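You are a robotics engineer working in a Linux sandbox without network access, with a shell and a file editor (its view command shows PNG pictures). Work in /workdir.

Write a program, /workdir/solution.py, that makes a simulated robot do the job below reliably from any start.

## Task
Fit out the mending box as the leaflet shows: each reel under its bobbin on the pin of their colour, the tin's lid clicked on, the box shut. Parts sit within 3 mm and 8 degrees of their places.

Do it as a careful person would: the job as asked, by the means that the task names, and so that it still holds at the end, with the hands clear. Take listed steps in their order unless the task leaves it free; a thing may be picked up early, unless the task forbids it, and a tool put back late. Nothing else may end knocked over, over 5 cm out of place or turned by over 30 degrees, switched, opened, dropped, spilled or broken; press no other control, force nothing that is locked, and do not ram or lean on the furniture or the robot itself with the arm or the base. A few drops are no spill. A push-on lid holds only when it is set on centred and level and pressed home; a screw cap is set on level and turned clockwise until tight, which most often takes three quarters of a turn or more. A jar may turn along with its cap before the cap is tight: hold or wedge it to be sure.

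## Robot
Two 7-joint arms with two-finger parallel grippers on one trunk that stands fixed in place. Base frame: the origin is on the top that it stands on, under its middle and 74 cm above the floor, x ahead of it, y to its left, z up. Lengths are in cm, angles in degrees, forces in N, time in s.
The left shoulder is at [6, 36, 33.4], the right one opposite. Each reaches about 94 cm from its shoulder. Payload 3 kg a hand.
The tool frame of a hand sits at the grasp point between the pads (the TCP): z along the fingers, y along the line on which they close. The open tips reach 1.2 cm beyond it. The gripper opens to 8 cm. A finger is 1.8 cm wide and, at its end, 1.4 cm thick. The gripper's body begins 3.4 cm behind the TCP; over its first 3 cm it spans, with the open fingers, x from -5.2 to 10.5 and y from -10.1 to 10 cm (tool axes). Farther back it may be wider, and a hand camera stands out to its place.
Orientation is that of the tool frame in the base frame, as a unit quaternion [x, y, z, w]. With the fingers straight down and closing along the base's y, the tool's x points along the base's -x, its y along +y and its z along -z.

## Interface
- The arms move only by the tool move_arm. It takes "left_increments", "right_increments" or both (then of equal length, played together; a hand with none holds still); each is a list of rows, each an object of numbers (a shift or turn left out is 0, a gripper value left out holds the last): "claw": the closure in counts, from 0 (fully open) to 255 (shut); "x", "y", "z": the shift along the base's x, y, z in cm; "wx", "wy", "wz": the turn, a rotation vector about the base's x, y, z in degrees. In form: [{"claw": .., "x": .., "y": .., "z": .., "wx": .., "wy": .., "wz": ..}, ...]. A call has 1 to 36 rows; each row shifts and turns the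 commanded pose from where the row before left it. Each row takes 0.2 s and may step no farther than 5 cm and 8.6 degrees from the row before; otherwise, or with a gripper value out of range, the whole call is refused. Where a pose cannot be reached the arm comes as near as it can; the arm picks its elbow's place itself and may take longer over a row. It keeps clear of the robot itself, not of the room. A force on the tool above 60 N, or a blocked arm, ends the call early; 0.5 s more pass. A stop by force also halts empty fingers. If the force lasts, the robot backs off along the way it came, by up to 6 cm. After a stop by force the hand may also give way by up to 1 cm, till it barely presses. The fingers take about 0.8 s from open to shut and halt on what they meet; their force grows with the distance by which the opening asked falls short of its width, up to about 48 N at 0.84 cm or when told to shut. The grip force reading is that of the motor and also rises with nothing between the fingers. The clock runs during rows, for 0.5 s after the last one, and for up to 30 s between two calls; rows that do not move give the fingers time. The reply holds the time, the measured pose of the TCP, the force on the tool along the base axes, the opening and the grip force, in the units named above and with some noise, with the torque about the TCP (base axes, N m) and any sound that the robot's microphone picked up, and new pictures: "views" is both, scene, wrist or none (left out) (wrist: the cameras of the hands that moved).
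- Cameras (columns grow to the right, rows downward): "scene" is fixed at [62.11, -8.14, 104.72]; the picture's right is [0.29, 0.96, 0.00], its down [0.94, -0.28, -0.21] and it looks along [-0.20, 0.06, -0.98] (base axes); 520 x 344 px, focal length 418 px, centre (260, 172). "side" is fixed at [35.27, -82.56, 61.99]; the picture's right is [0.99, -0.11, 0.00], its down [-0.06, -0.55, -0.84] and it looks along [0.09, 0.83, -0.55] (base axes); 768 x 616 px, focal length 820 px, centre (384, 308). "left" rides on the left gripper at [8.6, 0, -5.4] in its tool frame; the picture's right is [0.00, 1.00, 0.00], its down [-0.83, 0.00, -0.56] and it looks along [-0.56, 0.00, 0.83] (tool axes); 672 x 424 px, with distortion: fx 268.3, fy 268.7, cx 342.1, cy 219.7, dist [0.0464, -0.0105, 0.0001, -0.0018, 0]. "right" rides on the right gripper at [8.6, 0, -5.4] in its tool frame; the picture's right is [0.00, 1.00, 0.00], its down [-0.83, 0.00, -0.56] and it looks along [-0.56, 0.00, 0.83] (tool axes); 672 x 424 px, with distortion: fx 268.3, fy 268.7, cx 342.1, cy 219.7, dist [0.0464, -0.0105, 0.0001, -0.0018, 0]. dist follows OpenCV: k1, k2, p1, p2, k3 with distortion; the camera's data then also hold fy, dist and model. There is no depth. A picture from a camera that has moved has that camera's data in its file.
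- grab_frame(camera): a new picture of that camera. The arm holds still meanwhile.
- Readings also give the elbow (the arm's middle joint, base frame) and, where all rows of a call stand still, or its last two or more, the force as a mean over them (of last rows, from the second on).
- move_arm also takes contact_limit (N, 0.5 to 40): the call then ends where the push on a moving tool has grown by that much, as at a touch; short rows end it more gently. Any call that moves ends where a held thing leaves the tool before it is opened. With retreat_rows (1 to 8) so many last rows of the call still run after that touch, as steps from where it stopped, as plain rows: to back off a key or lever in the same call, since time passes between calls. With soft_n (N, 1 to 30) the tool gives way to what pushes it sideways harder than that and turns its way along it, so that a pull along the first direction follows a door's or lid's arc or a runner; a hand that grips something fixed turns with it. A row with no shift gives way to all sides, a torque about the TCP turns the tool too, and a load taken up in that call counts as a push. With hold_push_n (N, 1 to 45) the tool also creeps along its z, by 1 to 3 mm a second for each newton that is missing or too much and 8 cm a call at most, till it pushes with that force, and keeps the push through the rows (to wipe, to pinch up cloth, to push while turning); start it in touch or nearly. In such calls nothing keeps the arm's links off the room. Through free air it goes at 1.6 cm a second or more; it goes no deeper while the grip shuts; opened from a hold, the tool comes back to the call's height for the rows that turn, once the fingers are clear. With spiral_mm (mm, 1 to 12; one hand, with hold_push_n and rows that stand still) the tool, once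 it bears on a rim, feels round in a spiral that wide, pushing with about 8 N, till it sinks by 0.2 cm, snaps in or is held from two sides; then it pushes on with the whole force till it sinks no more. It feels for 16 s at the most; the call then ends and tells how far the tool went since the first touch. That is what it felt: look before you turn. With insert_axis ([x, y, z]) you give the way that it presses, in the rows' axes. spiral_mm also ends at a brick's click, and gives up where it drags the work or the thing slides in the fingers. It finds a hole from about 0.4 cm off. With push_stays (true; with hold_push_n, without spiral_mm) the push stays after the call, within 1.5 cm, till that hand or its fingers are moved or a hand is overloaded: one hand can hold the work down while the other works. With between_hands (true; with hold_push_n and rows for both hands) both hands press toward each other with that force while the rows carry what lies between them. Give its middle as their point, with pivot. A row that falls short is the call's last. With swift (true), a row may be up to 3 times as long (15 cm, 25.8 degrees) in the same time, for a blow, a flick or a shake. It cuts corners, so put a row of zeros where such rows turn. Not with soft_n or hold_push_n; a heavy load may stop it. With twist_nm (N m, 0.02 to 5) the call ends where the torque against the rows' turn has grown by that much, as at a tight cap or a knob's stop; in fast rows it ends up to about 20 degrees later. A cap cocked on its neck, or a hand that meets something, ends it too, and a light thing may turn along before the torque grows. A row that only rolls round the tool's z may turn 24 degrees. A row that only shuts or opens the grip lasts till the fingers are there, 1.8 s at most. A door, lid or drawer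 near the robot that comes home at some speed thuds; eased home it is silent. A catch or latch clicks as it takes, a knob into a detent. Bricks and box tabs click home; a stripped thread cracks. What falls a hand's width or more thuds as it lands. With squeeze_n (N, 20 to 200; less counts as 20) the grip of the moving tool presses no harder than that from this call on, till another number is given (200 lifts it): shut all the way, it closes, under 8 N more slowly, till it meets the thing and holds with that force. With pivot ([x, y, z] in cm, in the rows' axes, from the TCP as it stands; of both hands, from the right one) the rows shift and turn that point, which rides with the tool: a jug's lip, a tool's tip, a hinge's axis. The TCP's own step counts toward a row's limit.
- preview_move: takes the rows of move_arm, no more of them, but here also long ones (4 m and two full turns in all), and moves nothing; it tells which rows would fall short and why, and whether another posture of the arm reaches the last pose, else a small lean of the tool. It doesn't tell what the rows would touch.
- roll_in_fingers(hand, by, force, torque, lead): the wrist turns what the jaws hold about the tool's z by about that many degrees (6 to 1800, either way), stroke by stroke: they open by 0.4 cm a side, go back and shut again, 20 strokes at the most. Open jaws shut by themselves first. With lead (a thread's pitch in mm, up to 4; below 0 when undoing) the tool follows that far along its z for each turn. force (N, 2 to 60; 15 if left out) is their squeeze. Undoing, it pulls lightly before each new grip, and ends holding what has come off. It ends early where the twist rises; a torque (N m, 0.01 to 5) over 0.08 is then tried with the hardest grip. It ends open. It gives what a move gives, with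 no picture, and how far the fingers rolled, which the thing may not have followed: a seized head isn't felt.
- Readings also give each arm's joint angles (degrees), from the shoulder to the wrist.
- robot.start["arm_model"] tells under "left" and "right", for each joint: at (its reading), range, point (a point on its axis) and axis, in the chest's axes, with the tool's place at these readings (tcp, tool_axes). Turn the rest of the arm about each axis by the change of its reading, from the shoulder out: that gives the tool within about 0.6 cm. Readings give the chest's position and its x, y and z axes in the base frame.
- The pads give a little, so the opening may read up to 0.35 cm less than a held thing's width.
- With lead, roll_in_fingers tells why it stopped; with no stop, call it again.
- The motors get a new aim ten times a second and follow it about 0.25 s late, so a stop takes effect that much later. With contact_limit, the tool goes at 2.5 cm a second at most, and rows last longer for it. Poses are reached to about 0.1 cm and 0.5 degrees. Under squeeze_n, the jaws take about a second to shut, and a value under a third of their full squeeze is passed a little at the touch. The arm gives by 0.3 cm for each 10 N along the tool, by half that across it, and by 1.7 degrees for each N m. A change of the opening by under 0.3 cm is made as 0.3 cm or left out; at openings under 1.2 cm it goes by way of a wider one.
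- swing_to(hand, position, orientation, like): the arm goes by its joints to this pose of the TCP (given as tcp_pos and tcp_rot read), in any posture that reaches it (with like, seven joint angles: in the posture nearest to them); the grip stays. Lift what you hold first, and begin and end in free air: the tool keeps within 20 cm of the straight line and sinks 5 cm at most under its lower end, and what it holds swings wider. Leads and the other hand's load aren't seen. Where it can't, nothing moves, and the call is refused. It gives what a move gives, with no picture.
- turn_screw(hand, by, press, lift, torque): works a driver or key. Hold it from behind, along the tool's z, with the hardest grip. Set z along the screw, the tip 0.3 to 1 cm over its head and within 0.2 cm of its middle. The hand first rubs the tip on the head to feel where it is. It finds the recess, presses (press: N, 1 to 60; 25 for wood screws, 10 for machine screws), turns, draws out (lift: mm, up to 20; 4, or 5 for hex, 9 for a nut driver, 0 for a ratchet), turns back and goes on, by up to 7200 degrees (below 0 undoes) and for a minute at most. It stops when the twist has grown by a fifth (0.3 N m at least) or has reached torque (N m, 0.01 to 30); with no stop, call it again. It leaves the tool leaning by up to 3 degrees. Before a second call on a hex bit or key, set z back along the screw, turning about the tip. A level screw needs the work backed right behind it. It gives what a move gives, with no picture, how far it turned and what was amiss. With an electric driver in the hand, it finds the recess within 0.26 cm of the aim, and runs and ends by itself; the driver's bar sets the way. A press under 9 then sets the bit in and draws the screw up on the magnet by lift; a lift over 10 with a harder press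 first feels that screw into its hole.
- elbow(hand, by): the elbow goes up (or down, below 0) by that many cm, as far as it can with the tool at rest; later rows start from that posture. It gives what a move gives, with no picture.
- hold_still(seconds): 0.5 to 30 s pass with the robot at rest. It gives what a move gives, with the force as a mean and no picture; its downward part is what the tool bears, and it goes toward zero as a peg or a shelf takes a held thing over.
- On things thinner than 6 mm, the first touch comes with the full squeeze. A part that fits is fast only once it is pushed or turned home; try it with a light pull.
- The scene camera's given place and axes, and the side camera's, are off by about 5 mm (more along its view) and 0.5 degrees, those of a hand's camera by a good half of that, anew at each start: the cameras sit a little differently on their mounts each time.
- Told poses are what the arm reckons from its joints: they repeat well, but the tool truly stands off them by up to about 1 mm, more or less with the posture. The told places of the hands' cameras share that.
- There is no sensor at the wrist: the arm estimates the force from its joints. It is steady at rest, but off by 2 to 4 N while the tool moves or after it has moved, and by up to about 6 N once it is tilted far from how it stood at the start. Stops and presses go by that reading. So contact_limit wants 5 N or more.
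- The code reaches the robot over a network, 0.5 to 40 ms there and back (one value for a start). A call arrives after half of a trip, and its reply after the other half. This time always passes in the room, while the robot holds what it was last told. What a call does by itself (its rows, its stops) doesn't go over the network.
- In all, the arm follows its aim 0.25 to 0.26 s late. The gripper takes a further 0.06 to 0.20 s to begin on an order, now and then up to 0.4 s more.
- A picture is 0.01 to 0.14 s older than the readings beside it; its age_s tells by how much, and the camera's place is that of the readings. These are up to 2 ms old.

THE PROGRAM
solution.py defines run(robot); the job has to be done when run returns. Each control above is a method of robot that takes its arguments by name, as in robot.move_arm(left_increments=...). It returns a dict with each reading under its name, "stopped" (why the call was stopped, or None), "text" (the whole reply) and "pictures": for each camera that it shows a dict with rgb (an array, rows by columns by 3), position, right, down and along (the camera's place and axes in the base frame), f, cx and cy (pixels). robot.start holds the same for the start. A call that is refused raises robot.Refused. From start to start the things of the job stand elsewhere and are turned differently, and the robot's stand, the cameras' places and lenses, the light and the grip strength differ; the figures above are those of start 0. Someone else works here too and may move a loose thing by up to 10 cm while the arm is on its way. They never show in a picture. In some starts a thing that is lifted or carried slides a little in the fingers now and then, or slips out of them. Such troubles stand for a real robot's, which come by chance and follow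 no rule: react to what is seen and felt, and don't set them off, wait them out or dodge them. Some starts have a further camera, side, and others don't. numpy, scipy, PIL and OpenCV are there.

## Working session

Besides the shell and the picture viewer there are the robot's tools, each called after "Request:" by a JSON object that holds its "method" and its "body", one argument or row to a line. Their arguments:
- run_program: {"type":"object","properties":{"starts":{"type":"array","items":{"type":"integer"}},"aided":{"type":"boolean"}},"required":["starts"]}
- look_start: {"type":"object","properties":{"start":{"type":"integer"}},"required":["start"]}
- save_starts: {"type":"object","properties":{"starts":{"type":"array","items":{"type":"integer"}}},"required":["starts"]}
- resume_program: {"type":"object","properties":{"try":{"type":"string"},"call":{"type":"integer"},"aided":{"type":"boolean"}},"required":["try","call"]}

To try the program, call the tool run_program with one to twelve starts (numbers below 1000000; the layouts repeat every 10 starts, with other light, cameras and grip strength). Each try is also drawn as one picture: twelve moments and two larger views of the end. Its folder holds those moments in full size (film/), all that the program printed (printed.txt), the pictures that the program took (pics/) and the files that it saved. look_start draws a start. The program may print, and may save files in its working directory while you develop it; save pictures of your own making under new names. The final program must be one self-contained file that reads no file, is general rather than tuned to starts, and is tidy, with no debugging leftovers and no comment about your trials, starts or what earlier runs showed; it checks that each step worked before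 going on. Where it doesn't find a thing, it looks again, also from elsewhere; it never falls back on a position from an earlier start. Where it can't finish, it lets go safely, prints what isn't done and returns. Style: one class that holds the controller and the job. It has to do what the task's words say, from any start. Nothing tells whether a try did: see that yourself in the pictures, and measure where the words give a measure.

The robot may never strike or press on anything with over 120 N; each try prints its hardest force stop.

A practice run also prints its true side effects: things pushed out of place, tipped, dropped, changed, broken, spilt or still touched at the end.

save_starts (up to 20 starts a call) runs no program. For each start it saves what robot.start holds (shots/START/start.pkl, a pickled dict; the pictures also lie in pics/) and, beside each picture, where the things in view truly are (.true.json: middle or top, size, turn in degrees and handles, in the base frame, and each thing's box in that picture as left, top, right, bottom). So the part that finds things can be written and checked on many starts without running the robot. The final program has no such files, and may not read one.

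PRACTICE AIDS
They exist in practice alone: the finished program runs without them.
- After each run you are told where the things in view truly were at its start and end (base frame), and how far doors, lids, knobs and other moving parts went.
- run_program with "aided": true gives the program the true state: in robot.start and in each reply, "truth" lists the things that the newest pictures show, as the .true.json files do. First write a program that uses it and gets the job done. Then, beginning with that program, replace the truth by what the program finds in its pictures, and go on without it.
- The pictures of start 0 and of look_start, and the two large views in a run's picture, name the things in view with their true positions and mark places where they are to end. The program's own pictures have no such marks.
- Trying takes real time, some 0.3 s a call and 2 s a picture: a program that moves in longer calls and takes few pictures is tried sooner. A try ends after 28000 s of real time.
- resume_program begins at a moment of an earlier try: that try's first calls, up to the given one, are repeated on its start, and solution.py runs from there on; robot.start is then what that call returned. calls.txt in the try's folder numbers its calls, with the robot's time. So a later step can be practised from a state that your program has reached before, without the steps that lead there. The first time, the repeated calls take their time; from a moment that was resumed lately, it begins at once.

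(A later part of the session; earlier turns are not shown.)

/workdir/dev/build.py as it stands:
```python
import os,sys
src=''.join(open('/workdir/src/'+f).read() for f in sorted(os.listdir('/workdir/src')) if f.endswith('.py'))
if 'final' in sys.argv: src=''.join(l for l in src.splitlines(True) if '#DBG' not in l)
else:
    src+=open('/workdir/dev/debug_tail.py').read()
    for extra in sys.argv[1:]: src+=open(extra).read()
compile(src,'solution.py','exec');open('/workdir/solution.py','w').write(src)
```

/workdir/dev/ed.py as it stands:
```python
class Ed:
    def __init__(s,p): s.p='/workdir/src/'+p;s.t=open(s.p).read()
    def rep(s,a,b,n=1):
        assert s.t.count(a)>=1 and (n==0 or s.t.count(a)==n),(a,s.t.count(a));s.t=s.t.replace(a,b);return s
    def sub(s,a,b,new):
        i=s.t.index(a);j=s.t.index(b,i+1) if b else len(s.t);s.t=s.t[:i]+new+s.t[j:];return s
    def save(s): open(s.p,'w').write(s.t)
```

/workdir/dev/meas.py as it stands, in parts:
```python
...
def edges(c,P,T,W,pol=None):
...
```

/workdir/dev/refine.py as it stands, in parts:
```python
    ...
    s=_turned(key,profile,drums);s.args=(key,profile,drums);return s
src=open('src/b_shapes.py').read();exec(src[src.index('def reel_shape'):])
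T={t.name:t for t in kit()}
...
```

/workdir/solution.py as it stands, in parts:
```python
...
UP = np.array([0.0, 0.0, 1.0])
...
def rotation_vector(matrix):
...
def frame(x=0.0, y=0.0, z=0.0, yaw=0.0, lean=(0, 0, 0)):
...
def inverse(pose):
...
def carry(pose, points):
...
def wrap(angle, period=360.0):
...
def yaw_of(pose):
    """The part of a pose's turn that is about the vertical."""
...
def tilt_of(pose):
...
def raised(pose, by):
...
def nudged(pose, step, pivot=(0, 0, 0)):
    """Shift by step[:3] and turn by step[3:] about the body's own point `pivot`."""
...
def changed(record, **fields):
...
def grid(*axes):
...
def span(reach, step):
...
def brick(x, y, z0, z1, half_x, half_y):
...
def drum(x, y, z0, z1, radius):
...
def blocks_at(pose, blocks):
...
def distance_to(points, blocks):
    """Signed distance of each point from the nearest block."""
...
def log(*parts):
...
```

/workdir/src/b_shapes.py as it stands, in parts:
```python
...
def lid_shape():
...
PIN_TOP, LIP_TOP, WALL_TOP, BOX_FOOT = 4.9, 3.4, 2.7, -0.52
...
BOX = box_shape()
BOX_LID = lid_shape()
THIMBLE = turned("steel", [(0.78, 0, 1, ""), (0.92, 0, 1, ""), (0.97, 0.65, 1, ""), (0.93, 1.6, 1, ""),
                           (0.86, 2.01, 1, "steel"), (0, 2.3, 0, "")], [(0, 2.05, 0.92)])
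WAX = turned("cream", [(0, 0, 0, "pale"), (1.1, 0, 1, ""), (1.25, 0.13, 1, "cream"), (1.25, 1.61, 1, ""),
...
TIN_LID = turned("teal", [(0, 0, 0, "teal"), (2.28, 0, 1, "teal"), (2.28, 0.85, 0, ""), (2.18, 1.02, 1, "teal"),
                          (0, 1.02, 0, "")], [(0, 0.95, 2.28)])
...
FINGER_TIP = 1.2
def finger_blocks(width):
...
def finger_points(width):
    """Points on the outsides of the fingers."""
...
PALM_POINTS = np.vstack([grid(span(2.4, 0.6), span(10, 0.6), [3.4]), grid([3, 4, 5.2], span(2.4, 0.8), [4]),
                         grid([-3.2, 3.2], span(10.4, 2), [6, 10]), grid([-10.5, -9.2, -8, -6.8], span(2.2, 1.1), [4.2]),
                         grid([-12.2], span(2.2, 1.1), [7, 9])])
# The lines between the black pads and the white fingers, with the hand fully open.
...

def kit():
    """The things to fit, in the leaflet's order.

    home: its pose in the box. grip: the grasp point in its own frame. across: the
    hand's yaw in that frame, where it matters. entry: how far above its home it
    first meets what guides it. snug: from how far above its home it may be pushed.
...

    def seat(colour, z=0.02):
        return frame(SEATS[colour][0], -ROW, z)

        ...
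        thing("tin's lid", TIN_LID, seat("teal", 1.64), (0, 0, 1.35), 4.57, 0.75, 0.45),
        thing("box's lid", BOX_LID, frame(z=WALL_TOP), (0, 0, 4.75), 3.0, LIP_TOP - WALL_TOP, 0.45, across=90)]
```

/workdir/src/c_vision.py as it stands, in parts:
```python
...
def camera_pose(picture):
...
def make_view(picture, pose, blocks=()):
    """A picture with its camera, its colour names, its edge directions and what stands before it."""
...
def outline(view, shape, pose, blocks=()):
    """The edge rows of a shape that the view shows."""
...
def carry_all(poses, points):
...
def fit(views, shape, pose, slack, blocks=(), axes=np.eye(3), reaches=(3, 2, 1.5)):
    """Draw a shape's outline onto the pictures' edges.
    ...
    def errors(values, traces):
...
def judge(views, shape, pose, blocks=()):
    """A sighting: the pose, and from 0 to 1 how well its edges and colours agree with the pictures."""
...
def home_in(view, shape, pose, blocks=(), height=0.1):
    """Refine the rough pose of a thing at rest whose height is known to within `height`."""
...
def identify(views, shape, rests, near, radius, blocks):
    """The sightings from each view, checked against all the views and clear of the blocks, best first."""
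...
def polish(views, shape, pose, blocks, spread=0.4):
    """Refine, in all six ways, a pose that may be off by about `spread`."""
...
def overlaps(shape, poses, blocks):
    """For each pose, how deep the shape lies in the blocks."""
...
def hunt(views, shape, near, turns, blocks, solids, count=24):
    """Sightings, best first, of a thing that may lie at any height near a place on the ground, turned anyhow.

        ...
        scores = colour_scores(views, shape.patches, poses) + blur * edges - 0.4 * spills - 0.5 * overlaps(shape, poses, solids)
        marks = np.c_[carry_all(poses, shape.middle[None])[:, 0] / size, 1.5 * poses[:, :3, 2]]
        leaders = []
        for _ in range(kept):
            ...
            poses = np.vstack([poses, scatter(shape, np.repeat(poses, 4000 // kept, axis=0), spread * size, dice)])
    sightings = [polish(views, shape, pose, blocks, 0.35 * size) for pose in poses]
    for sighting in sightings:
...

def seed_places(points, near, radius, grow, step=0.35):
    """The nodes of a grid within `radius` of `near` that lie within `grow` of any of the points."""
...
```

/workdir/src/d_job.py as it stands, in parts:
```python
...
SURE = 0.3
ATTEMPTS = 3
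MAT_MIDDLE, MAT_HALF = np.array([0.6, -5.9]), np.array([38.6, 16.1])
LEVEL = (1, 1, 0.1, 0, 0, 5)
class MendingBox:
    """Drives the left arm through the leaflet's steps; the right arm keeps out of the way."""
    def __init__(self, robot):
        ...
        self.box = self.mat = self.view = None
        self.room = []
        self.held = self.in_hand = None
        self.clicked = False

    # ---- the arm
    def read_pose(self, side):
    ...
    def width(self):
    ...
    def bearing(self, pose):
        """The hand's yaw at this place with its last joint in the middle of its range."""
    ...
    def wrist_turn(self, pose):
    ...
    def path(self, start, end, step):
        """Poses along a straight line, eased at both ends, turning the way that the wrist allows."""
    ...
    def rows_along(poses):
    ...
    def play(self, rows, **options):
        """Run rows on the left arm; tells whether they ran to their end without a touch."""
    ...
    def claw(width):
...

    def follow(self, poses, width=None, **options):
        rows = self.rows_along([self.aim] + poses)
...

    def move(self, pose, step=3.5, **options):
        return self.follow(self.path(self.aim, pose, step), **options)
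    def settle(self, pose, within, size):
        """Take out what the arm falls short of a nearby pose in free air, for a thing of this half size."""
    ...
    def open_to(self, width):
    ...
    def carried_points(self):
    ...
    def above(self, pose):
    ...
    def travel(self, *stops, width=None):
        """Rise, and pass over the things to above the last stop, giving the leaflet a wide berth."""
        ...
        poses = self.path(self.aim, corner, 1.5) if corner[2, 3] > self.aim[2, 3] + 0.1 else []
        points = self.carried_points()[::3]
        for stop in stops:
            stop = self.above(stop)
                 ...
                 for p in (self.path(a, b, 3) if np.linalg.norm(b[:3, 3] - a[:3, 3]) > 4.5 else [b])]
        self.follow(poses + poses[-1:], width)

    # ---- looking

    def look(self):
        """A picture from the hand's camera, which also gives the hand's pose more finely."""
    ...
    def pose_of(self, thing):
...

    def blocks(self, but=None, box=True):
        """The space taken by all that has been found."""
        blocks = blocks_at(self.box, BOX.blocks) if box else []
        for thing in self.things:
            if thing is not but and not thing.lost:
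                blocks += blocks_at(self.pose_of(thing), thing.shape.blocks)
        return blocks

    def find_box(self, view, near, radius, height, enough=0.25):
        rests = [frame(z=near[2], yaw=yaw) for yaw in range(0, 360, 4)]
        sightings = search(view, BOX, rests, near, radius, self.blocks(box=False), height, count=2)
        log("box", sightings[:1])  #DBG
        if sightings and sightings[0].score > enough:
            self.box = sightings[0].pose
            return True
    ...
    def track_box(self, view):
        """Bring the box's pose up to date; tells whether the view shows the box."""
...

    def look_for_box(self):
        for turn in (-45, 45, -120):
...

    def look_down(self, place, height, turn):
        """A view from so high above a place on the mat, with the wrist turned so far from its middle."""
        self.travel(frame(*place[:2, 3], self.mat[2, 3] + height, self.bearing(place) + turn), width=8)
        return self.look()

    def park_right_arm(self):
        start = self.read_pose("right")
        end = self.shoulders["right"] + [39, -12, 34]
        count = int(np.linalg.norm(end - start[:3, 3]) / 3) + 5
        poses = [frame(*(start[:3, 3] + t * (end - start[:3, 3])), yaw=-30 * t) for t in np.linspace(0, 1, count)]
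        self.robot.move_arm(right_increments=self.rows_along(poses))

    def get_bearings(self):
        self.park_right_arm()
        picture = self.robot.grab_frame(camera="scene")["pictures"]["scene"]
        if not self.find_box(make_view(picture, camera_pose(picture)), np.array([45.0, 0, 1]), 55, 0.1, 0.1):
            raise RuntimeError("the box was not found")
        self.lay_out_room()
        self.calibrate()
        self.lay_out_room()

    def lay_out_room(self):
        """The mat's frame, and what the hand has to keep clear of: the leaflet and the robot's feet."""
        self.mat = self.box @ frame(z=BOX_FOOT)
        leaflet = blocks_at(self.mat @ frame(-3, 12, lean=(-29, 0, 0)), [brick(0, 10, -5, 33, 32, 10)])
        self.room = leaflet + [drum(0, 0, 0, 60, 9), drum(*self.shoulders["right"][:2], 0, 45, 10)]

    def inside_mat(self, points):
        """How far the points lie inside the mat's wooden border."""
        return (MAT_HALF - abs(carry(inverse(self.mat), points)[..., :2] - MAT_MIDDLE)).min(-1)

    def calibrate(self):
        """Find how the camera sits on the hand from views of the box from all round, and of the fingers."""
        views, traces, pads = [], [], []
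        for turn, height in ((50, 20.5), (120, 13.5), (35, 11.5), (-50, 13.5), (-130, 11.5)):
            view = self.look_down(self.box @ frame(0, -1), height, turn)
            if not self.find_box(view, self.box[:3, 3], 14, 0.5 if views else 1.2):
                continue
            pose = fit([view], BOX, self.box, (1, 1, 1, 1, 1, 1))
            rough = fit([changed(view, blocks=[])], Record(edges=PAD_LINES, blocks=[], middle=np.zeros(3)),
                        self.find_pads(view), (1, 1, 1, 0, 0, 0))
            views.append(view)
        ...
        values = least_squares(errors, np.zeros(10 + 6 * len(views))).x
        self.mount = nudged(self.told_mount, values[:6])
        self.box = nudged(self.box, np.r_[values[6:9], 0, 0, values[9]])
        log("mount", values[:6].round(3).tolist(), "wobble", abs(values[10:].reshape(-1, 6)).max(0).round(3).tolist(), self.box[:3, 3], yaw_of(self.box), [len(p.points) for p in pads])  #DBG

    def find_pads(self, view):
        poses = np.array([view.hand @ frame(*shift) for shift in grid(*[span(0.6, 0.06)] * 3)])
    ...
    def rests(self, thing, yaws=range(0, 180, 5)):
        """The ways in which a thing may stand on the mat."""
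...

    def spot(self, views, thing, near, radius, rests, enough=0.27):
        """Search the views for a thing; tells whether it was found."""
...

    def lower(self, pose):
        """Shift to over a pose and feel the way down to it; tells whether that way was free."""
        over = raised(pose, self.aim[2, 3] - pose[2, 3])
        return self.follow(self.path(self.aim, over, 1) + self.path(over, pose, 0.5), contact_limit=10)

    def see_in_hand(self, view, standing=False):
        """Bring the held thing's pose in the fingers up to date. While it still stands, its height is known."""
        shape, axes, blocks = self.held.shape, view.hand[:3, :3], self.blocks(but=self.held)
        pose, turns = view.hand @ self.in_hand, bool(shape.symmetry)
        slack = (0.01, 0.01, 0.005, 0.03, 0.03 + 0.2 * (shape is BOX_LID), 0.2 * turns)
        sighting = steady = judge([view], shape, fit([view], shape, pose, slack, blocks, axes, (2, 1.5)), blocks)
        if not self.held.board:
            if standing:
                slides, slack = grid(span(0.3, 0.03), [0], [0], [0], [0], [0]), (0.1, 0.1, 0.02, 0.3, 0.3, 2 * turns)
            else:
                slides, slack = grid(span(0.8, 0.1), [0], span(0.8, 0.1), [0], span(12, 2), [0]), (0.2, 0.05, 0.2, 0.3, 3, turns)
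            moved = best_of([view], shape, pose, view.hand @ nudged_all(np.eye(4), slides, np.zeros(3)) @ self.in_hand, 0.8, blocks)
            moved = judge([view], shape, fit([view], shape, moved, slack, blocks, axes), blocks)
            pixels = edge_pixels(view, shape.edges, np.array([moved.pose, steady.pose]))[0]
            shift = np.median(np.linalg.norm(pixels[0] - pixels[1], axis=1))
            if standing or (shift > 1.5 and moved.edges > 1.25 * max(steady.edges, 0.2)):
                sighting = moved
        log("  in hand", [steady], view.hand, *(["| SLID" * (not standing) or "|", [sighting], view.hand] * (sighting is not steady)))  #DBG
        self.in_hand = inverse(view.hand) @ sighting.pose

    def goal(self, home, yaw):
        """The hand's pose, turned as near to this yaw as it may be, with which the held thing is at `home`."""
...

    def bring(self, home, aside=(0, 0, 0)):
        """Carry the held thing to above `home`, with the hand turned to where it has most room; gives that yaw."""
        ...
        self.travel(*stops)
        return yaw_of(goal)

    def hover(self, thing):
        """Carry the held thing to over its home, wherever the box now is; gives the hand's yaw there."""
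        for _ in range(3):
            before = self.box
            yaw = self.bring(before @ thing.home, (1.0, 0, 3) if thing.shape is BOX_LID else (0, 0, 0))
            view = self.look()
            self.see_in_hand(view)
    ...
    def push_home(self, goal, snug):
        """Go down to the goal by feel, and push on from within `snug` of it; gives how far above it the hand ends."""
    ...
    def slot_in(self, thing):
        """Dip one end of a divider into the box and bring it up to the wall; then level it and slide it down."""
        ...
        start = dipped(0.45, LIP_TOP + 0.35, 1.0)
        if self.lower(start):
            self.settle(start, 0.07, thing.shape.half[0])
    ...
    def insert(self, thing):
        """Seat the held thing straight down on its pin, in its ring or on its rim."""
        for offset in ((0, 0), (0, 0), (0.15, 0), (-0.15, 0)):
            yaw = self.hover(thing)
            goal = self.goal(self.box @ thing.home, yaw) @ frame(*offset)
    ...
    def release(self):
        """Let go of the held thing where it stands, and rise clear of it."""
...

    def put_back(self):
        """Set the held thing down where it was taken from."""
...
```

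```bash
cd /workdir && cp -r src old/src3 && cat > /tmp/e6.py <<'EOF'
exec(open('/workdir/dev/ed.py').read())
s=Ed('b_shapes.py')
s.rep('''BOX_LID = lid_shape()
''','''BOX_LID = lid_shape()
DIVIDER_FEET = [brick(x, y, 0, 0.8, 0.7, 0.25) for x in (-5.5, 5.5) for y in (-0.5, 0.5)]
''')
s.rep('''grid([-12.2], span(2.2, 1.1), [7, 9])])''','''grid([-12.2], span(2.2, 1.1), [7, 9]), grid([-5, 5], [-5, 5], [16, 22, 28])])''')
s.sub('def kit():','    def seat(','''def grips(thing):
    """The ways to take a thing: the hand's pose in its frame before and after the pads square it, and the width.

    A grip whose drawback is under 1 lets the thing go straight into the box.
    """
    def grip(pose, drawback, width=thing.width, roll=0):
        skew = frame(z=-0.6, lean=(roll, 0, 0)) @ frame(z=0.6)
        return Record(pose=pose @ skew, squared=pose, width=width, drawback=drawback + abs(roll) / 14)

    x, _, z = thing.grip
    if thing.board:
        along = [(frame(yaw=yaw) @ frame(x + shift), abs(shift) / 1.9) for yaw in (0, 180) for shift in (0, -2, 2, -4)]
        return ([grip(at @ frame(z=z), drawback, roll=roll) for at, drawback in along for roll in span(45, 15)]
                + [grip(at @ frame(z=1.5, lean=(side, 0, 0)) @ frame(z=lift), 2 + lift + drawback / 4, 3.0, roll)
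                   for at, drawback in along for side, lift, roll in grid([-90, 90], [0.6, 1.08], span(24, 12))])
    if thing.shape.symmetry:
        return [grip(frame(z=z, yaw=yaw), 0) for yaw in (-90, 90)]
    waist = thing.shape.blocks[0].pose[2, 3]
    pitches = [pitch for pitch in range(-180, 180, 5) if abs(pitch) > 5 and tilt_of(thing.pose) > 5]
    return ([grip(frame(z=z + lift, yaw=yaw), 3 * lift) for yaw, lift in grid(range(0, 360, 10), [0, 0.3])]
            + [grip(frame(z=waist, yaw=yaw, lean=(0, pitch, 0)) @ frame(z=lift), 1 + abs(pitch) / 20 + lift)
               for yaw, pitch, lift in grid(range(0, 360, 10), pitches, [0.3, 0.6, 0.9])])


def kit():
    """The things to fit, in the leaflet's order.

    home: its pose in the box. grip: the usual grasp point in its own frame. entry: how far above
    its home it first meets what guides it. snug: from how far above its home it may be pushed.
    """
    def thing(name, shape, home, grip, width, entry, snug):
        return Record(name=name, shape=shape, home=home, grip=grip, width=width, entry=entry, snug=snug,
                      board="divider" in name, two_faced=any(word in name for word in ("reel", "bobbin", "wax", "tin's")),
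                      pose=None, berth=None, lost=True, done=False)

''')
s.rep(", 0.45, across=90)]",", 0.45)]")
s.save()

v=Ed('c_vision.py')
v.rep('''        marks = np.c_[carry_all(poses, shape.middle[None])[:, 0] / size, 1.5 * poses[:, :3, 2]]
''','''        marks = np.c_[carry_all(poses, shape.middle[None])[:, 0] / size, 1.5 * poses[:, :3, 2],
                      size * poses[:, :3, 0] * bool(shape.symmetry)]
''')
v.sub('''    sightings = [polish(views, shape, pose, blocks, 0.35 * size)''','def seed_places','''    return [polish(views, shape, pose, blocks, 0.35 * size) for pose in poses]


def likeliest(sightings, shape, solids):
    """The best of some sightings, marked down for how little shows of it and how deep it lies in the solids."""
    depths = overlaps(shape, np.array([sighting.pose for sighting in sightings]), solids)
    marked = [changed(s, score=s.score * min(1, s.seen / 200) ** 0.5 * np.clip(1.5 - 2 * depth, 0, 1))
              for s, depth in zip(sightings, depths)]
    return max(marked, key=lambda sighting: sighting.score)


''')
v.rep('"""Sightings, best first, of a thing that may lie at any height','"""Sightings of a thing that may lie at any height')
v.save()

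e=Ed('d_job.py')
e.rep("ATTEMPTS = 3","ATTEMPTS = 6")
e.rep("        self.room = []\n","        self.room, self.feet = [], []\n")
e.sub('    def follow(self','    def move(self','''    def follow(self, poses, opening=None, **options):
        """Go through the poses; `opening` is a row's number and the width that the fingers take from there on."""
        rows = self.rows_along([self.aim] + poses)
        if opening:
            rows[opening[0]]["claw"] = self.claw(opening[1])
        self.aim = poses[-1]
        return self.play(rows, **options)

''')
e.rep('''        points = self.carried_points()[::3]
''','''        opening, points = width and (len(poses), width), self.carried_points()[::3]
''').rep("self.follow(poses + poses[-1:], width)","self.follow(poses + poses[-1:], opening)")
e.rep('''    # ---- looking
''','''    def lower(self, pose):
        """Shift to over a pose and feel the way down to it between the pads; tells whether that way was free."""
        way = UP - pose[2, 1] * pose[:3, 1]
        over = frame(*(way / way[2] * (self.aim[2, 3] - pose[2, 3]))) @ pose
        return self.follow(self.path(self.aim, over, 1) + self.path(over, pose, 0.5), contact_limit=10)

    def within_reach(self, pose):
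        poses = self.path(self.aim, self.above(pose), 3.0)
        rows = self.rows_along([self.aim, *poses[2:-1:3], poses[-1], pose])
        return "fall short" not in self.robot.preview_move(left_increments=rows)["text"]

    def move_right(self, pose, width):
        """Take the right hand straight to a pose and then set its fingers; gives their opening."""
        start = self.read_pose("right")
        change = np.r_[(pose - start)[:3, 3], rotation_vector(pose @ inverse(start))]
        count = int(max(np.linalg.norm(change[:3]) / 3, np.linalg.norm(change[3:]) / 7)) + 5
        rows = self.rows_along([nudged(start, share * change) for share in np.linspace(0, 1, min(count, 33))])
        self.reply = self.robot.move_arm(right_increments=rows + [{"z": 0.0}, {"claw": self.claw(width)}, {"z": 0.0}])
        log("  right", (self.read_pose("right") - pose)[:3, 3], rotation_vector(self.read_pose("right") @ inverse(pose)), self.reply["right_joint angles"], self.reply["right_gripper_width"], self.reply["stopped"])  #DBG
        return self.reply["right_gripper_width"]

    def park_right_arm(self):
        self.move_right(frame(*(self.shoulders["right"] + [39, -12, 34]), yaw=-30), 8)

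    # ---- looking
''')
e.sub('    def blocks(self','    def find_box','''    def blocks(self, but=None, box=True):
        """The space taken by all that has been found."""
        blocks = self.feet + (blocks_at(self.box, BOX.blocks) if box else [])
        for thing in self.things:
            if thing is not but and not thing.lost:
                blocks += blocks_at(self.pose_of(thing), thing.shape.blocks)
        return blocks

    def ground(self):
        """The box's floor, the mat and the table."""
        return (blocks_at(self.box, [brick(0, 0, -5, 0, 12.8, 8.3)])
                + blocks_at(self.mat, [brick(*MAT_MIDDLE, -5, 0, *MAT_HALF), brick(0, 0, -9, -0.6, 99, 99)]))

''')
e.sub('    def look_down(self','    def inside_mat','''    def look_down(self, place, height, turn):
        """A view from so high above a place on the mat, with the wrist turned so far from its middle."""
        place = self.mat @ frame(*carry(inverse(self.mat), place[:3, 3])[:2].clip([-27, -24], [42, 5]), height)
        self.travel(frame(*place[:3, 3], self.bearing(place) + turn), width=8)
        return self.look()

    def look_round(self, place, height=13):
        turns = sorted((-135, -45, 45, 135), reverse=bool(self.wrist_turn(self.aim) > 0))
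        return [self.look_down(place, height, turn) for turn in turns]

    def first_views(self):
        """Views of the table from the scene camera, and then from the raised hand too."""
        for y in (None, -10, 10):
            if y is not None:
                self.move(frame(52, y, 34, -30))
                yield self.look()
            picture = self.robot.grab_frame(camera="scene")["pictures"]["scene"]
            yield make_view(picture, camera_pose(picture))

    def get_bearings(self):
        self.park_right_arm()
        for view in self.first_views():
            if self.find_box(view, np.array([45.0, 0, 1]), 55, 0.1, 0.1):
                first = self.box
                self.lay_out_room(first)
                if self.calibrate() or self.calibrate():
                    moved = np.abs(carry(self.box - first, BOX.edges[:, :3])).max() > 3
                    return self.lay_out_room(raised(first, (self.box - first)[2, 3]) if moved else self.box)
        raise RuntimeError("the box was not found")

    def lay_out_room(self, box):
        """The mat's frame, and what the hand has to keep clear of: the leaflet and the robot's feet."""
        self.mat = box @ frame(z=BOX_FOOT)
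        leaflet = blocks_at(self.mat @ frame(-3, 12, lean=(-29, 0, 0)), [brick(0, 10, -5, 33, 32, 10)])
        self.room = leaflet + [drum(0, 0, 0, 60, 9), drum(*self.shoulders["right"][:2], 0, 45, 10)]

''')
e.rep('''        """Find how the camera sits on the hand from views of the box from all round, and of the fingers."""''',
'''        """Find how the camera sits on the hand, from views of the box and the fingers; tells whether they agree."""''')
e.rep('''            if not self.find_box(view, self.box[:3, 3], 14, 0.5 if views else 1.2):
                continue
''','''            if not self.find_box(view, self.box[:3, 3], 14, 0.5 if views else 1.2):
                if not views:
                    return False
                continue
''')
e.rep('''        self.mount = nudged(self.told_mount, values[:6])
        self.box''','''        log("calibration", len(views), np.percentile(abs(errors(values)), [50, 85, 95]), abs(values[10:]).max(), abs(values[:6]).max())  #DBG
        if len(views) < 3 or np.percentile(abs(errors(values)), 90) > 0.7 or abs(values[10:]).max() > 0.25:
            return False
        self.mount = nudged(self.told_mount, values[:6])
        self.box''')
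e.rep('''[len(p.points) for p in pads])  #DBG
''','''[len(p.points) for p in pads])  #DBG
        return True
''')
e.sub('    def spot(self','    def see_in_hand','''    def standing(self, views, thing, near, radius, rests):
        """Sightings of a thing standing on the mat, best first. The mat's wooden border is no divider."""
        sightings = identify(views, thing.shape, rests, near[:3, 3], radius, self.blocks(but=thing) + self.ground()[:1])
        return [sighting for sighting in sightings if not thing.board or self.inside_mat(sighting.pose[:3, 3]) > 1.2]

    def spot(self, views, thing, near, radius, rests, enough=0.27):
        """Search the views for a thing standing on the mat; tells whether it was found."""
        sightings = self.standing(views, thing, near, radius, rests)
        log("  spot " + thing.name, sightings[:1], self.mat if sightings else "", [round(float(s.score), 2) for s in sightings if np.abs(s.pose - sightings[0].pose).max() > 1.5][:2])  #DBG
        if sightings and sightings[0].score > enough:
            thing.pose, thing.lost = sightings[0].pose, False
            return True
        return False

    def survey(self):
        """Look along the whole mat for every thing, the large ones first."""
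        views = []
        for x in (31, 14, -4, -20):
            self.travel(self.mat @ frame(x, -6, 16, 195), width=8)
            views.append(self.look())
        middle = self.mat @ frame(*MAT_MIDDLE)
        for thing in sorted(self.things, key=lambda t: -t.shape.half.max()):
            if not self.spot(views, thing, middle, 48, self.rests(thing, (0, 90))) and thing.shape.symmetry:
                self.spot(views, thing, middle, 48, self.rests(thing))
        for thing in self.things:
            thing.berth = thing.pose
            if thing.board and not thing.lost:
                self.feet += blocks_at(thing.pose, DIVIDER_FEET)

    def seek(self, views, thing, place):
        """Search views from all round a place for a thing that may lie anyhow."""
        shape, blocks = thing.shape, self.blocks(but=thing) + self.ground() + self.room
        solids = [block for block in blocks if not block.round or block.half.min() > 0.65]
        starts = [sighting.pose for sighting in self.standing(views, thing, place, 20, self.rests(thing))[:3]]
        best = likeliest([polish(views, shape, pose, blocks) for pose in (*starts, place, self.box @ thing.home)], shape, solids)
        if thing.board:
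            turns = [frame(yaw=yaw, lean=(0, pitch, 0)) @ frame(lean=(roll, 0, 0)) for yaw, pitch, roll in
                     grid(range(0, 180, 2), [-14, -7, -3, 0, 0, 3, 7, 14], [-90, -90, *span(120, 30), 90, 90])]
        elif shape.symmetry:
            turns = [frame(yaw=yaw, lean=(a, b, 0)) for yaw, a, b in grid(range(0, 180, 4), span(18, 6), span(12, 6))]
        else:
            turns = [frame(yaw=yaw, lean=(tilt, 0, 0)) for yaw, tilt in grid(range(0, 360, 5), [*range(0, 181, 15), 90, 90, 90])]
        underside = changed(shape, key=int(shape.patches[0, 6]), anchor=shape.patches[0, :3])
        for guise in (shape, underside):
            if best.score < 0.5:
                best = likeliest(hunt(views, guise, np.r_[place[:2, 3], self.mat[2, 3]], turns, blocks, solids)
                                 + [judge(views, shape, best.pose, blocks)], shape, solids)
        flipped = best.pose @ frame(z=shape.height, lean=(180, 0, 0))
        if not thing.two_faced:
            best = likeliest([polish(views, shape, pose, blocks, 0.15) for pose in (best.pose, flipped)], shape, solids)
        elif tilt_of(best.pose) > 90:
            best.pose = flipped
        if not shape.symmetry and tilt_of(best.pose) < 6:
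            best.pose = frame(*(carry(best.pose, shape.middle) - shape.middle))
        log("  seek " + thing.name, float(best.score), [best], self.mat, "tilt", tilt_of(best.pose))  #DBG
        if best.score > 0.27:
            thing.pose, thing.lost = best.pose, False

    def look_for(self, thing):
        """Search for a missing thing round its last place, then everywhere; gives the views that show it."""
        places = [self.mat @ frame(*at) for at in ((0, 0), (22, 2), (14, -15), (-8, -15), (-24, 0), (36, -10))]
        for place in places if thing.pose is None else [thing.pose] + places:
            views = self.look_round(place, 16 if thing.shape.symmetry else 13)
            disturbed = [other for other in self.things if not (other.lost or other.done)
                         and np.linalg.norm((other.pose - place)[:2, 3]) < 12 and self.is_gone(views, other)]
            for other in disturbed:
                other.lost = True
            for each in disturbed + [thing]:
                self.seek(views, each, place)
            if not thing.lost:
                return views
        raise RuntimeError("it was not found")

    def is_gone(self, views, thing):
        """Whether the views show the place of a thing without it."""
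        blocks = self.blocks(but=thing)
        sighting = judge(views, thing.shape, fit(views, thing.shape, self.pose_of(thing), LEVEL, blocks), blocks)
        log("  there?", thing.name, sighting.seen, [sighting], self.pose_of(thing))  #DBG
        return sighting.seen > 80 and sighting.edges < 0.2

    def locate(self, view, thing):
        """Bring the pose of a thing that should be in view up to date."""
        blocks = self.blocks(but=thing) + self.ground()
        sighting = home_in(view, thing.shape, thing.pose, self.blocks(but=thing))
        still = judge([view], thing.shape, fit([view], thing.shape, thing.pose, 0.03 * np.array(LEVEL), blocks), blocks)
        log("  locate", [sighting], thing.pose, "still", float(still.score))  #DBG
        if sighting.score > max(SURE, still.score - 0.05):
            thing.pose = sighting.pose
        elif still.score < 0.2 and not self.spot([view], thing, thing.pose, 12, self.rests(thing), 0.45):
            raise RuntimeError("it is no longer where it was")

    # ---- taking and setting down

    def comfort(self, pose):
        """Up to 1, how far a pose of the hand keeps from the room and from the ends of the wrist's range."""
        room = distance_to(carry(pose, PALM_POINTS), self.room).min()
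        turn = abs(self.wrist_turn(pose))
        return min(room, 3 * room, 1) - 0.002 * turn - 0.2 * max(turn - 140, 0)

    def merit(self, pose, width, blocks):
        """How good a pose of the hand is: room round the fingers and the palm, and comfort."""
        near = [b for b in blocks if np.linalg.norm((b.pose - pose)[:3, 3]) < 14 + b.half.max()]
        points = carry(pose, finger_points(width)), carry(pose, PALM_POINTS)
        fingers, palm = distance_to(points[0][20:], near).min(), distance_to(points[1], near).min()
        ground = [distance_to(part, self.ground()).min() - gap for part, gap in zip(points, (0.07, 0.4))]
        return 4 * min(fingers, 0.8) + 2 * min(palm, 0.3) + 10 * min(fingers, palm, 3 * min(ground), 0) + self.comfort(pose)

    def best_in_reach(self, plans):
        """Of plans with a hand's pose and a worth, the best that the arm can reach."""
        plans = sorted(plans, key=lambda plan: -plan.worth)
        while plans:
            if self.within_reach(plans[0].hand):
                return plans[0]
            plans = [plan for plan in plans if np.abs((plan.hand - plans[0].hand) * [1, 1, 1, 0.05]).max() > 0.15]
        raise RuntimeError("it is out of reach")

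    def plan_grasp(self, thing, tried):
        """The best grip on a thing as it lies, with the fingers' opening; hand poses that were tried come last."""
        blocks, plans = self.blocks(but=thing), []
        for grip in grips(thing):
            hand = thing.pose @ grip.pose
            if tilt_of(hand) < 63 and abs(hand[2, 1]) < 0.5:
                again = sum(np.abs((hand - old) * [1, 1, 1, 0.2]).max() < 0.25 for old in tried)
                for spare, drawback in ((1.4, 0), (0.6, 1.8)):
                    worth = self.merit(hand, grip.width + spare, blocks) - grip.drawback - drawback - 1.5 * again
                    plans.append(changed(grip, hand=hand, opening=grip.width + spare, worth=worth))
        plan = self.best_in_reach(plans)
        log("  grasp worth", plan.worth, "drawback", plan.drawback, "open", plan.opening, "tilt", tilt_of(plan.hand), "in hand", tilt_of(plan.pose), plan.pose[:3, 3])  #DBG
        return plan

    def vantage(self, thing, plan):
        """Above a grasp, turned from it no more than it takes to see the thing well; a board never edge-on."""
        turns = (0, 60, -60, 120, -120, 180)[thing.board:6 - thing.board]
        poses = [self.above(frame(*plan.hand[:3, 3], yaw_of(plan.hand) + turn)) for turn in turns]
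        poses = [pose for pose in poses if self.comfort(pose) > 0.2] or [max(poses, key=self.comfort)]
        blocks, counts = self.blocks(but=thing), []
        for pose in poses:
            view = changed(self.view, pose=pose @ self.mount, blocks=blocks_at(pose, finger_blocks(plan.opening)))
            counts.append(len(outline(view, thing.shape, thing.pose, blocks)))
        return next(pose for pose, count in zip(poses, counts) if count >= 0.7 * max(counts))

    def reach_round(self, thing, tried):
        """Bring the open fingers round a thing, following it if it is moved; gives the plan of the grip."""
        for _ in range(3):
            plan, before = self.plan_grasp(thing, tried), thing.pose
            self.travel(self.vantage(thing, plan), width=plan.opening)
            high = self.look()
            self.locate(high, thing)
            if np.abs(thing.pose - before).max() < 0.6:
                break
        else:
            raise RuntimeError("its place is not clear")
        self.aim = self.hand
        if tilt_of(plan.hand) > 3:
            self.travel(thing.pose @ plan.pose)
        if not self.lower(thing.pose @ plan.pose) and (self.hand - thing.pose @ plan.pose)[2, 3] > 0.25:
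            tried.append(plan.hand)
            raise RuntimeError("the fingers met something on their way down")
        low, shape, blocks = self.look(), thing.shape, self.blocks(but=thing)
        lean = 3 * (tilt_of(thing.pose) > 0.01)
        slack = (0.3, 0.3, 0.05, lean, lean, 5 * bool(shape.symmetry or lean))
        sighting = judge([low], shape, fit([high, low], shape, thing.pose, slack, blocks), blocks)
        if sighting.edges < 0.25:
            sighting = judge([low], shape, polish([high, low], shape, thing.pose, blocks, 0.25).pose, blocks)
        log("  low", sighting.seen, [sighting], thing.pose)  #DBG
        shift = np.linalg.norm(((sighting.pose - thing.pose) @ plan.pose)[:3, 3])
        if sighting.seen > 30:
            if sighting.edges < 0.22 or shift > 0.6:
                tried.append(plan.hand)
                raise RuntimeError("it is not between the fingers")
            thing.pose = sighting.pose
        self.settle(thing.pose @ plan.pose, 0.12, shape.half.max())
        return plan

    def pick(self, thing, tried):
        """Take a thing up; tells whether it is held so that it can go straight into the box."""
        plan = self.reach_round(thing, tried)
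        off = inverse(self.hand) @ thing.pose @ plan.pose
        self.in_hand = frame(off[0, 3], 0, off[2, 3], lean=rotation_vector(off) * [0, 1, 0]) @ inverse(plan.squared)
        self.grip(200 if thing.shape.symmetry else 25)
        log("  gripped", self.width, self.reply["left_grasp_force"], self.in_hand[:3, 3])  #DBG
        if not max(0.15, plan.width - 0.7) < self.width < plan.width + 0.4:
            self.open_to(plan.opening)
            tried.append(plan.hand)
            raise RuntimeError("the grip missed it")
        self.held = thing
        self.see_in_hand(self.look(), standing=True)
        self.move(raised(self.aim, 1.2), 0.6)
        return plan.drawback < 1

    def turn_on_edge(self):
        """Hand a divider that is held flat to the right hand, which turns it on edge, and take it back."""
        thing = self.held
        self.travel(frame(*(self.shoulders["right"] + [46, 33, -6]), yaw=-90))
        middle = carry(self.pose_of(thing), thing.shape.middle)
        vice = frame(*middle, lean=(90, 0, 0)) @ frame(z=thing.shape.half[0] - 0.6)
        self.move_right(vice @ frame(z=8), 4)
        passed = 0.2 < self.move_right(vice, 0) < 0.7
        if passed:
            self.held = None
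            self.open_to(5)
            self.move(raised(self.aim, 4), 1.0)
            vice = vice @ frame(yaw=90 * np.sign(self.in_hand[1, 2]))
            self.move_right(vice, 0)
            self.in_hand = frame(self.in_hand[0, 3], 0, -thing.grip[2])
            self.move(frame(*self.aim[:2, 3], middle[2] - thing.shape.middle[2] + thing.grip[2], -90), 1.0)
            self.grip(200)
            self.held = thing
        self.move_right(vice, 4)
        self.move_right(vice @ frame(z=8), 4)
        self.park_right_arm()
        if not passed:
            raise RuntimeError("the right hand missed it")

''')
e.sub('    def bring(self','    def hover(self','''    def bring(self, goal):
        """Carry the held thing to above the hand's pose `goal`; the box's lid is turned clear of the leaflet."""
        stops = [goal]
        if self.held.shape is BOX_LID and abs(wrap(yaw_of(goal) - yaw_of(self.aim))) > 10:
            stops[:0] = [frame(*carry(self.mat, (0, -8, 0)), yaw_of(pose)) for pose in (self.aim, goal)]
        self.travel(*stops)

    def best_goal(self, home):
        """The hand's pose with the most room round it in which the held thing is at `home`."""
        blocks = self.blocks(but=self.held)
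        return max((self.goal(home, yaw) for yaw in range(0, 360, 5)), key=lambda g: self.merit(g, self.width + 0.5, blocks))

''')
e.rep('''            before = self.box
            yaw = self.bring(before @ thing.home, (1.0, 0, 3) if thing.shape is BOX_LID else (0, 0, 0))
''','''            before, goal = self.box, self.best_goal(self.box @ thing.home)
            log("  place yaw", wrap(yaw_of(goal) - yaw_of(self.box)), self.merit(goal, self.width + 0.5, self.blocks(but=thing)))  #DBG
            self.bring(self.above(goal) @ frame(1, 0, 3) if thing.shape is BOX_LID else goal)
''').rep('''                return yaw
''','''                return yaw_of(goal)
''')
e.rep('''            self.clicked = False
            if self.lower''','''            if self.lower''')
e.rep('''        """Seat the held thing straight down on its pin, in its ring or on its rim."""
''','''        """Seat the held thing straight down on its pin, in its ring or on its rim."""
        self.clicked &= thing.shape is not TIN_LID
''')
e.sub('    def put_back(self','','''    def plan_set_down(self, thing):
        """The hand's pose that leaves the held thing on a free spot of the mat: upright if it can, else on its side."""
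        blocks, plans = self.blocks(but=thing), []
        spots = carry(self.mat, grid(range(-18, 35, 2), range(-18, 3, 2), [0]))
        room = np.minimum(distance_to(spots + 0.5 * UP, blocks), self.inside_mat(spots)).clip(None, 5)
        room -= 0.03 * np.linalg.norm(spots - self.hand[:3, 3], axis=1)
        for _ in range(4):
            spot, free = spots[room.argmax()], room.max()
            room -= 9 * (np.linalg.norm(spots - spot, axis=1) < 5)
            for yaw, pitch in grid(range(0, 360, 20), span(60, 3)):
                hand = frame(*spot, yaw, (0, pitch, 0))
                hand = raised(hand, spot[2] - carry(hand @ self.in_hand, thing.shape.edges[:, :3])[:, 2].min())
                tilt = tilt_of(hand @ self.in_hand)
                tilt = min(tilt, 180 - tilt) if thing.two_faced else tilt
                drawback = min(tilt / 8 + (tilt / 22) ** 4, 6 + abs(tilt - 90) / 4, 10 + (180 - tilt) / 6)
                if drawback < 12:
                    plans.append(Record(hand=hand, worth=self.merit(hand, self.width + 0.5, blocks) - drawback + free / 2))
        plan = self.best_in_reach(plans)
        log("  set down", (inverse(self.mat) @ plan.hand)[:3, 3], "hand tilt", tilt_of(plan.hand), "thing tilt", tilt_of(plan.hand @ self.in_hand), plan.worth)  #DBG
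        return plan.hand

    def set_down(self):
        """Put the held thing on the mat: a divider or the box's lid where it first stood, others on a free spot."""
        thing = self.held
        if thing.board and tilt_of(self.in_hand) > 45:
            self.turn_on_edge()
        self.move(self.above(self.aim), 1.0)
        self.see_in_hand(self.look())
        goal = self.best_goal(thing.berth) if thing.shape.symmetry else self.plan_set_down(thing)
        self.bring(goal)
        self.aim = self.hand
        if self.lower(raised(goal, 1.2)):
            self.settle(raised(goal, 1.2), 0.06, thing.shape.half.max())
            self.push_home(goal, 0)
        self.release()
        thing.lost = True

    def press_on(self, thing):
        """Press on the middle of a thing with the shut fingers; the tin's lid harder and harder, till it clicks."""
        blocks, middle = self.blocks(but=thing), carry(thing.pose, (0, 0, thing.shape.height + FINGER_TIP))
        top = max((frame(*middle, yaw_of(self.aim) + turn) for turn in range(0, 360, 30)),
                  key=lambda pose: min(self.merit(pose, 0, blocks), 3))
        self.travel(top)
        self.grip(25)
        if self.lower(raised(top, 0.6)):
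            self.settle(raised(top, 0.6), 0.08, 1)
        for force, step in ((22, 0.2), (36, 0.2), (40, 0.35)):
            self.move(raised(self.aim, -1 - force / 20), step, contact_limit=force)
            log("  press", (inverse(top) @ self.hand)[:3, 3], self.reply["left_ft_force"])  #DBG
            if self.clicked or thing.shape is not TIN_LID:
                return self.move(self.above(self.aim), 1.0)
        raise RuntimeError("it did not click")

    def near_home(self, thing, pose, proud=0.0):
        off = inverse(self.box @ thing.home) @ pose
        askew = abs(wrap(yaw_of(off), 180)) * bool(thing.shape.symmetry)
        rim = np.radians(max(tilt_of(off), askew)) * thing.shape.half.max()
        return np.hypot(*off[:2, 3]) < 0.28 and max(abs(off[2, 3]), rim) < 0.25 + proud and tilt_of(off) < 8

    def is_home(self, views, thing):
        home, blocks = self.box @ thing.home, self.blocks(but=thing)
        slack = (0.3, 0.3, 0.1, 2, 2, 2 * bool(thing.shape.symmetry))
        sighting = judge(views, thing.shape, fit(views, thing.shape, home, slack, blocks), blocks)
        log("  result", sighting.seen, [sighting], home)  #DBG
        return sighting.edges > 0.2 and self.near_home(thing, sighting.pose)

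    # ---- the leaflet's steps

    def fetch(self, thing, tried):
        """Get a thing into the fingers the right way up, standing it up first if need be.

        Where it turns out to lie in its place already, gives the views that show that.
        """
        for _ in range(5):
            if thing.lost:
                views = self.look_for(thing)
                thing.berth = thing.pose if thing.berth is None else thing.berth
                if len(tried) % 3 < 2 and self.near_home(thing, thing.pose, thing.snug / 2):
                    tried.append(np.eye(4))
                    return views
            if self.pick(thing, tried):
                return []
            self.set_down()
        raise RuntimeError("it could not be stood up")

    def fit_in(self, thing, tried):
        """One go at a thing: fetch it, seat it, let go and check it."""
        views = self.fetch(thing, tried)
        if self.held:
            if thing.board:
                self.slot_in(thing)
            else:
                self.insert(thing)
            self.release()
        if not self.clicked if thing.shape is TIN_LID else views and not self.near_home(thing, thing.pose):
            self.press_on(thing)
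            views = []
        if not views:
            views = [self.look()]
            if thing.shape is not BOX_LID:
                self.track_box(views[0])
        thing.done = self.is_home(views, thing)
        if not thing.done:
            raise RuntimeError("it does not sit in its place")

    def recover(self, thing):
        """After a mishap, empty the hand, doubt where the thing is and make sure of the box."""
        self.aim = self.hand
        if self.held:
            self.set_down()
        self.move(self.above(self.aim), 1.0)
        thing.lost = True
        if not any(self.track_box(self.look_down(self.box, 20, turn)) for turn in (-45, 45, -120)) and thing.shape is not BOX_LID:
            raise RuntimeError("the box was not found")

    def work_on(self, thing):
        tried = []
        for attempt in range(ATTEMPTS):
            log("==", thing.name, self.reply["clock"])  #DBG
            try:
                if attempt:
                    self.recover(thing)
                return self.fit_in(thing, tried)
            except (RuntimeError, self.robot.Refused) as trouble:
                print(f"{thing.name}: {trouble}")
                log("TROUBLE", trouble)  #DBG
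        raise RuntimeError(f"the {thing.name} could not be fitted")

    def inspect(self, contents):
        """Look into the box from all round, and fit again what is no longer in its place."""
        views = self.look_round(self.box)
        self.track_box(views[0])
        for thing in [thing for thing in contents if self.is_gone(views, thing)]:
            thing.done, thing.lost = False, True
            self.work_on(thing)

    def withdraw(self):
        """Empty the hand, by feel if nothing else works, and raise it clear."""
        self.aim = self.hand
        for step in (self.set_down, lambda: self.move(raised(self.aim, -30), 0.5, contact_limit=8), self.release):
            try:
                if self.held:
                    step()
            except (RuntimeError, self.robot.Refused) as trouble:
                print(f"While letting go: {trouble}")
        self.move(raised(self.aim, 12), 2.0, contact_limit=30)

    def run(self):
        *contents, lid = self.things
        try:
            self.get_bearings()
            self.survey()
            for thing in contents:
                self.work_on(thing)
            self.inspect(contents)
            self.work_on(lid)
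        except (RuntimeError, self.robot.Refused) as trouble:
            print(f"Stopped, as {trouble}. Not done: " + ", ".join(t.name for t in self.things if not t.done))
        self.withdraw()


def run(robot):
    MendingBox(robot).run()
''')
e.sub('    def look_for_box','    def look_down','')
e.save()
EOF
python3 /tmp/e6.py; grep -n "def lower\|def park_right" src/d_job.py
cat > dev/x_drops.py <<'EOF'


_work, _play = MendingBox.work_on, MendingBox.play
_DROP = Record(armed=False, dice=None)


def _playing(self, rows, **options):
    if _DROP.armed and self.held and len(rows) > 9 and not options:
        _DROP.armed = False
        n = min(len(rows), 32)
        at = int(_DROP.dice.integers(int(0.3 * n), n))
        rows = rows[:at + 4]
        rows[at]["claw"] = self.claw(self.width + 0.6)
        thing, self.held = self.held, None
        _play(self, rows, **options)
        self.aim = self.hand
        thing.pose, thing.lost = frame(*self.hand[:2, 3], self.mat[2, 3]), True
        raise RuntimeError("DROPPED")
    return _play(self, rows, **options)


def _working(self, thing):
    if _DROP.dice is None:
        _DROP.dice = np.random.default_rng(int(self.robot.start["pictures"]["left"]["rgb"].sum()))
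    _DROP.armed = _DROP.dice.random() < CHANCE(thing)
    if CHANCE(thing) >= 0:
        _work(self, thing)


MendingBox.work_on, MendingBox.play = _working, _playing
EOF
echo 'CHANCE = lambda thing: 0 if thing.board else 0.3' > dev/x_round.py
printf 'CHANCE = lambda thing: 0.7 if thing.board else -1\nMendingBox.inspect = lambda *a: None\n' > dev/x_boards.py
python3 dev/build.py dev/x_drops.py dev/x_boards.py; python3 -m pyflakes solution.py
```

```text
146:    def lower(self, pose):
167:    def park_right_arm(self):
python3.13: No module named pyflakes
```

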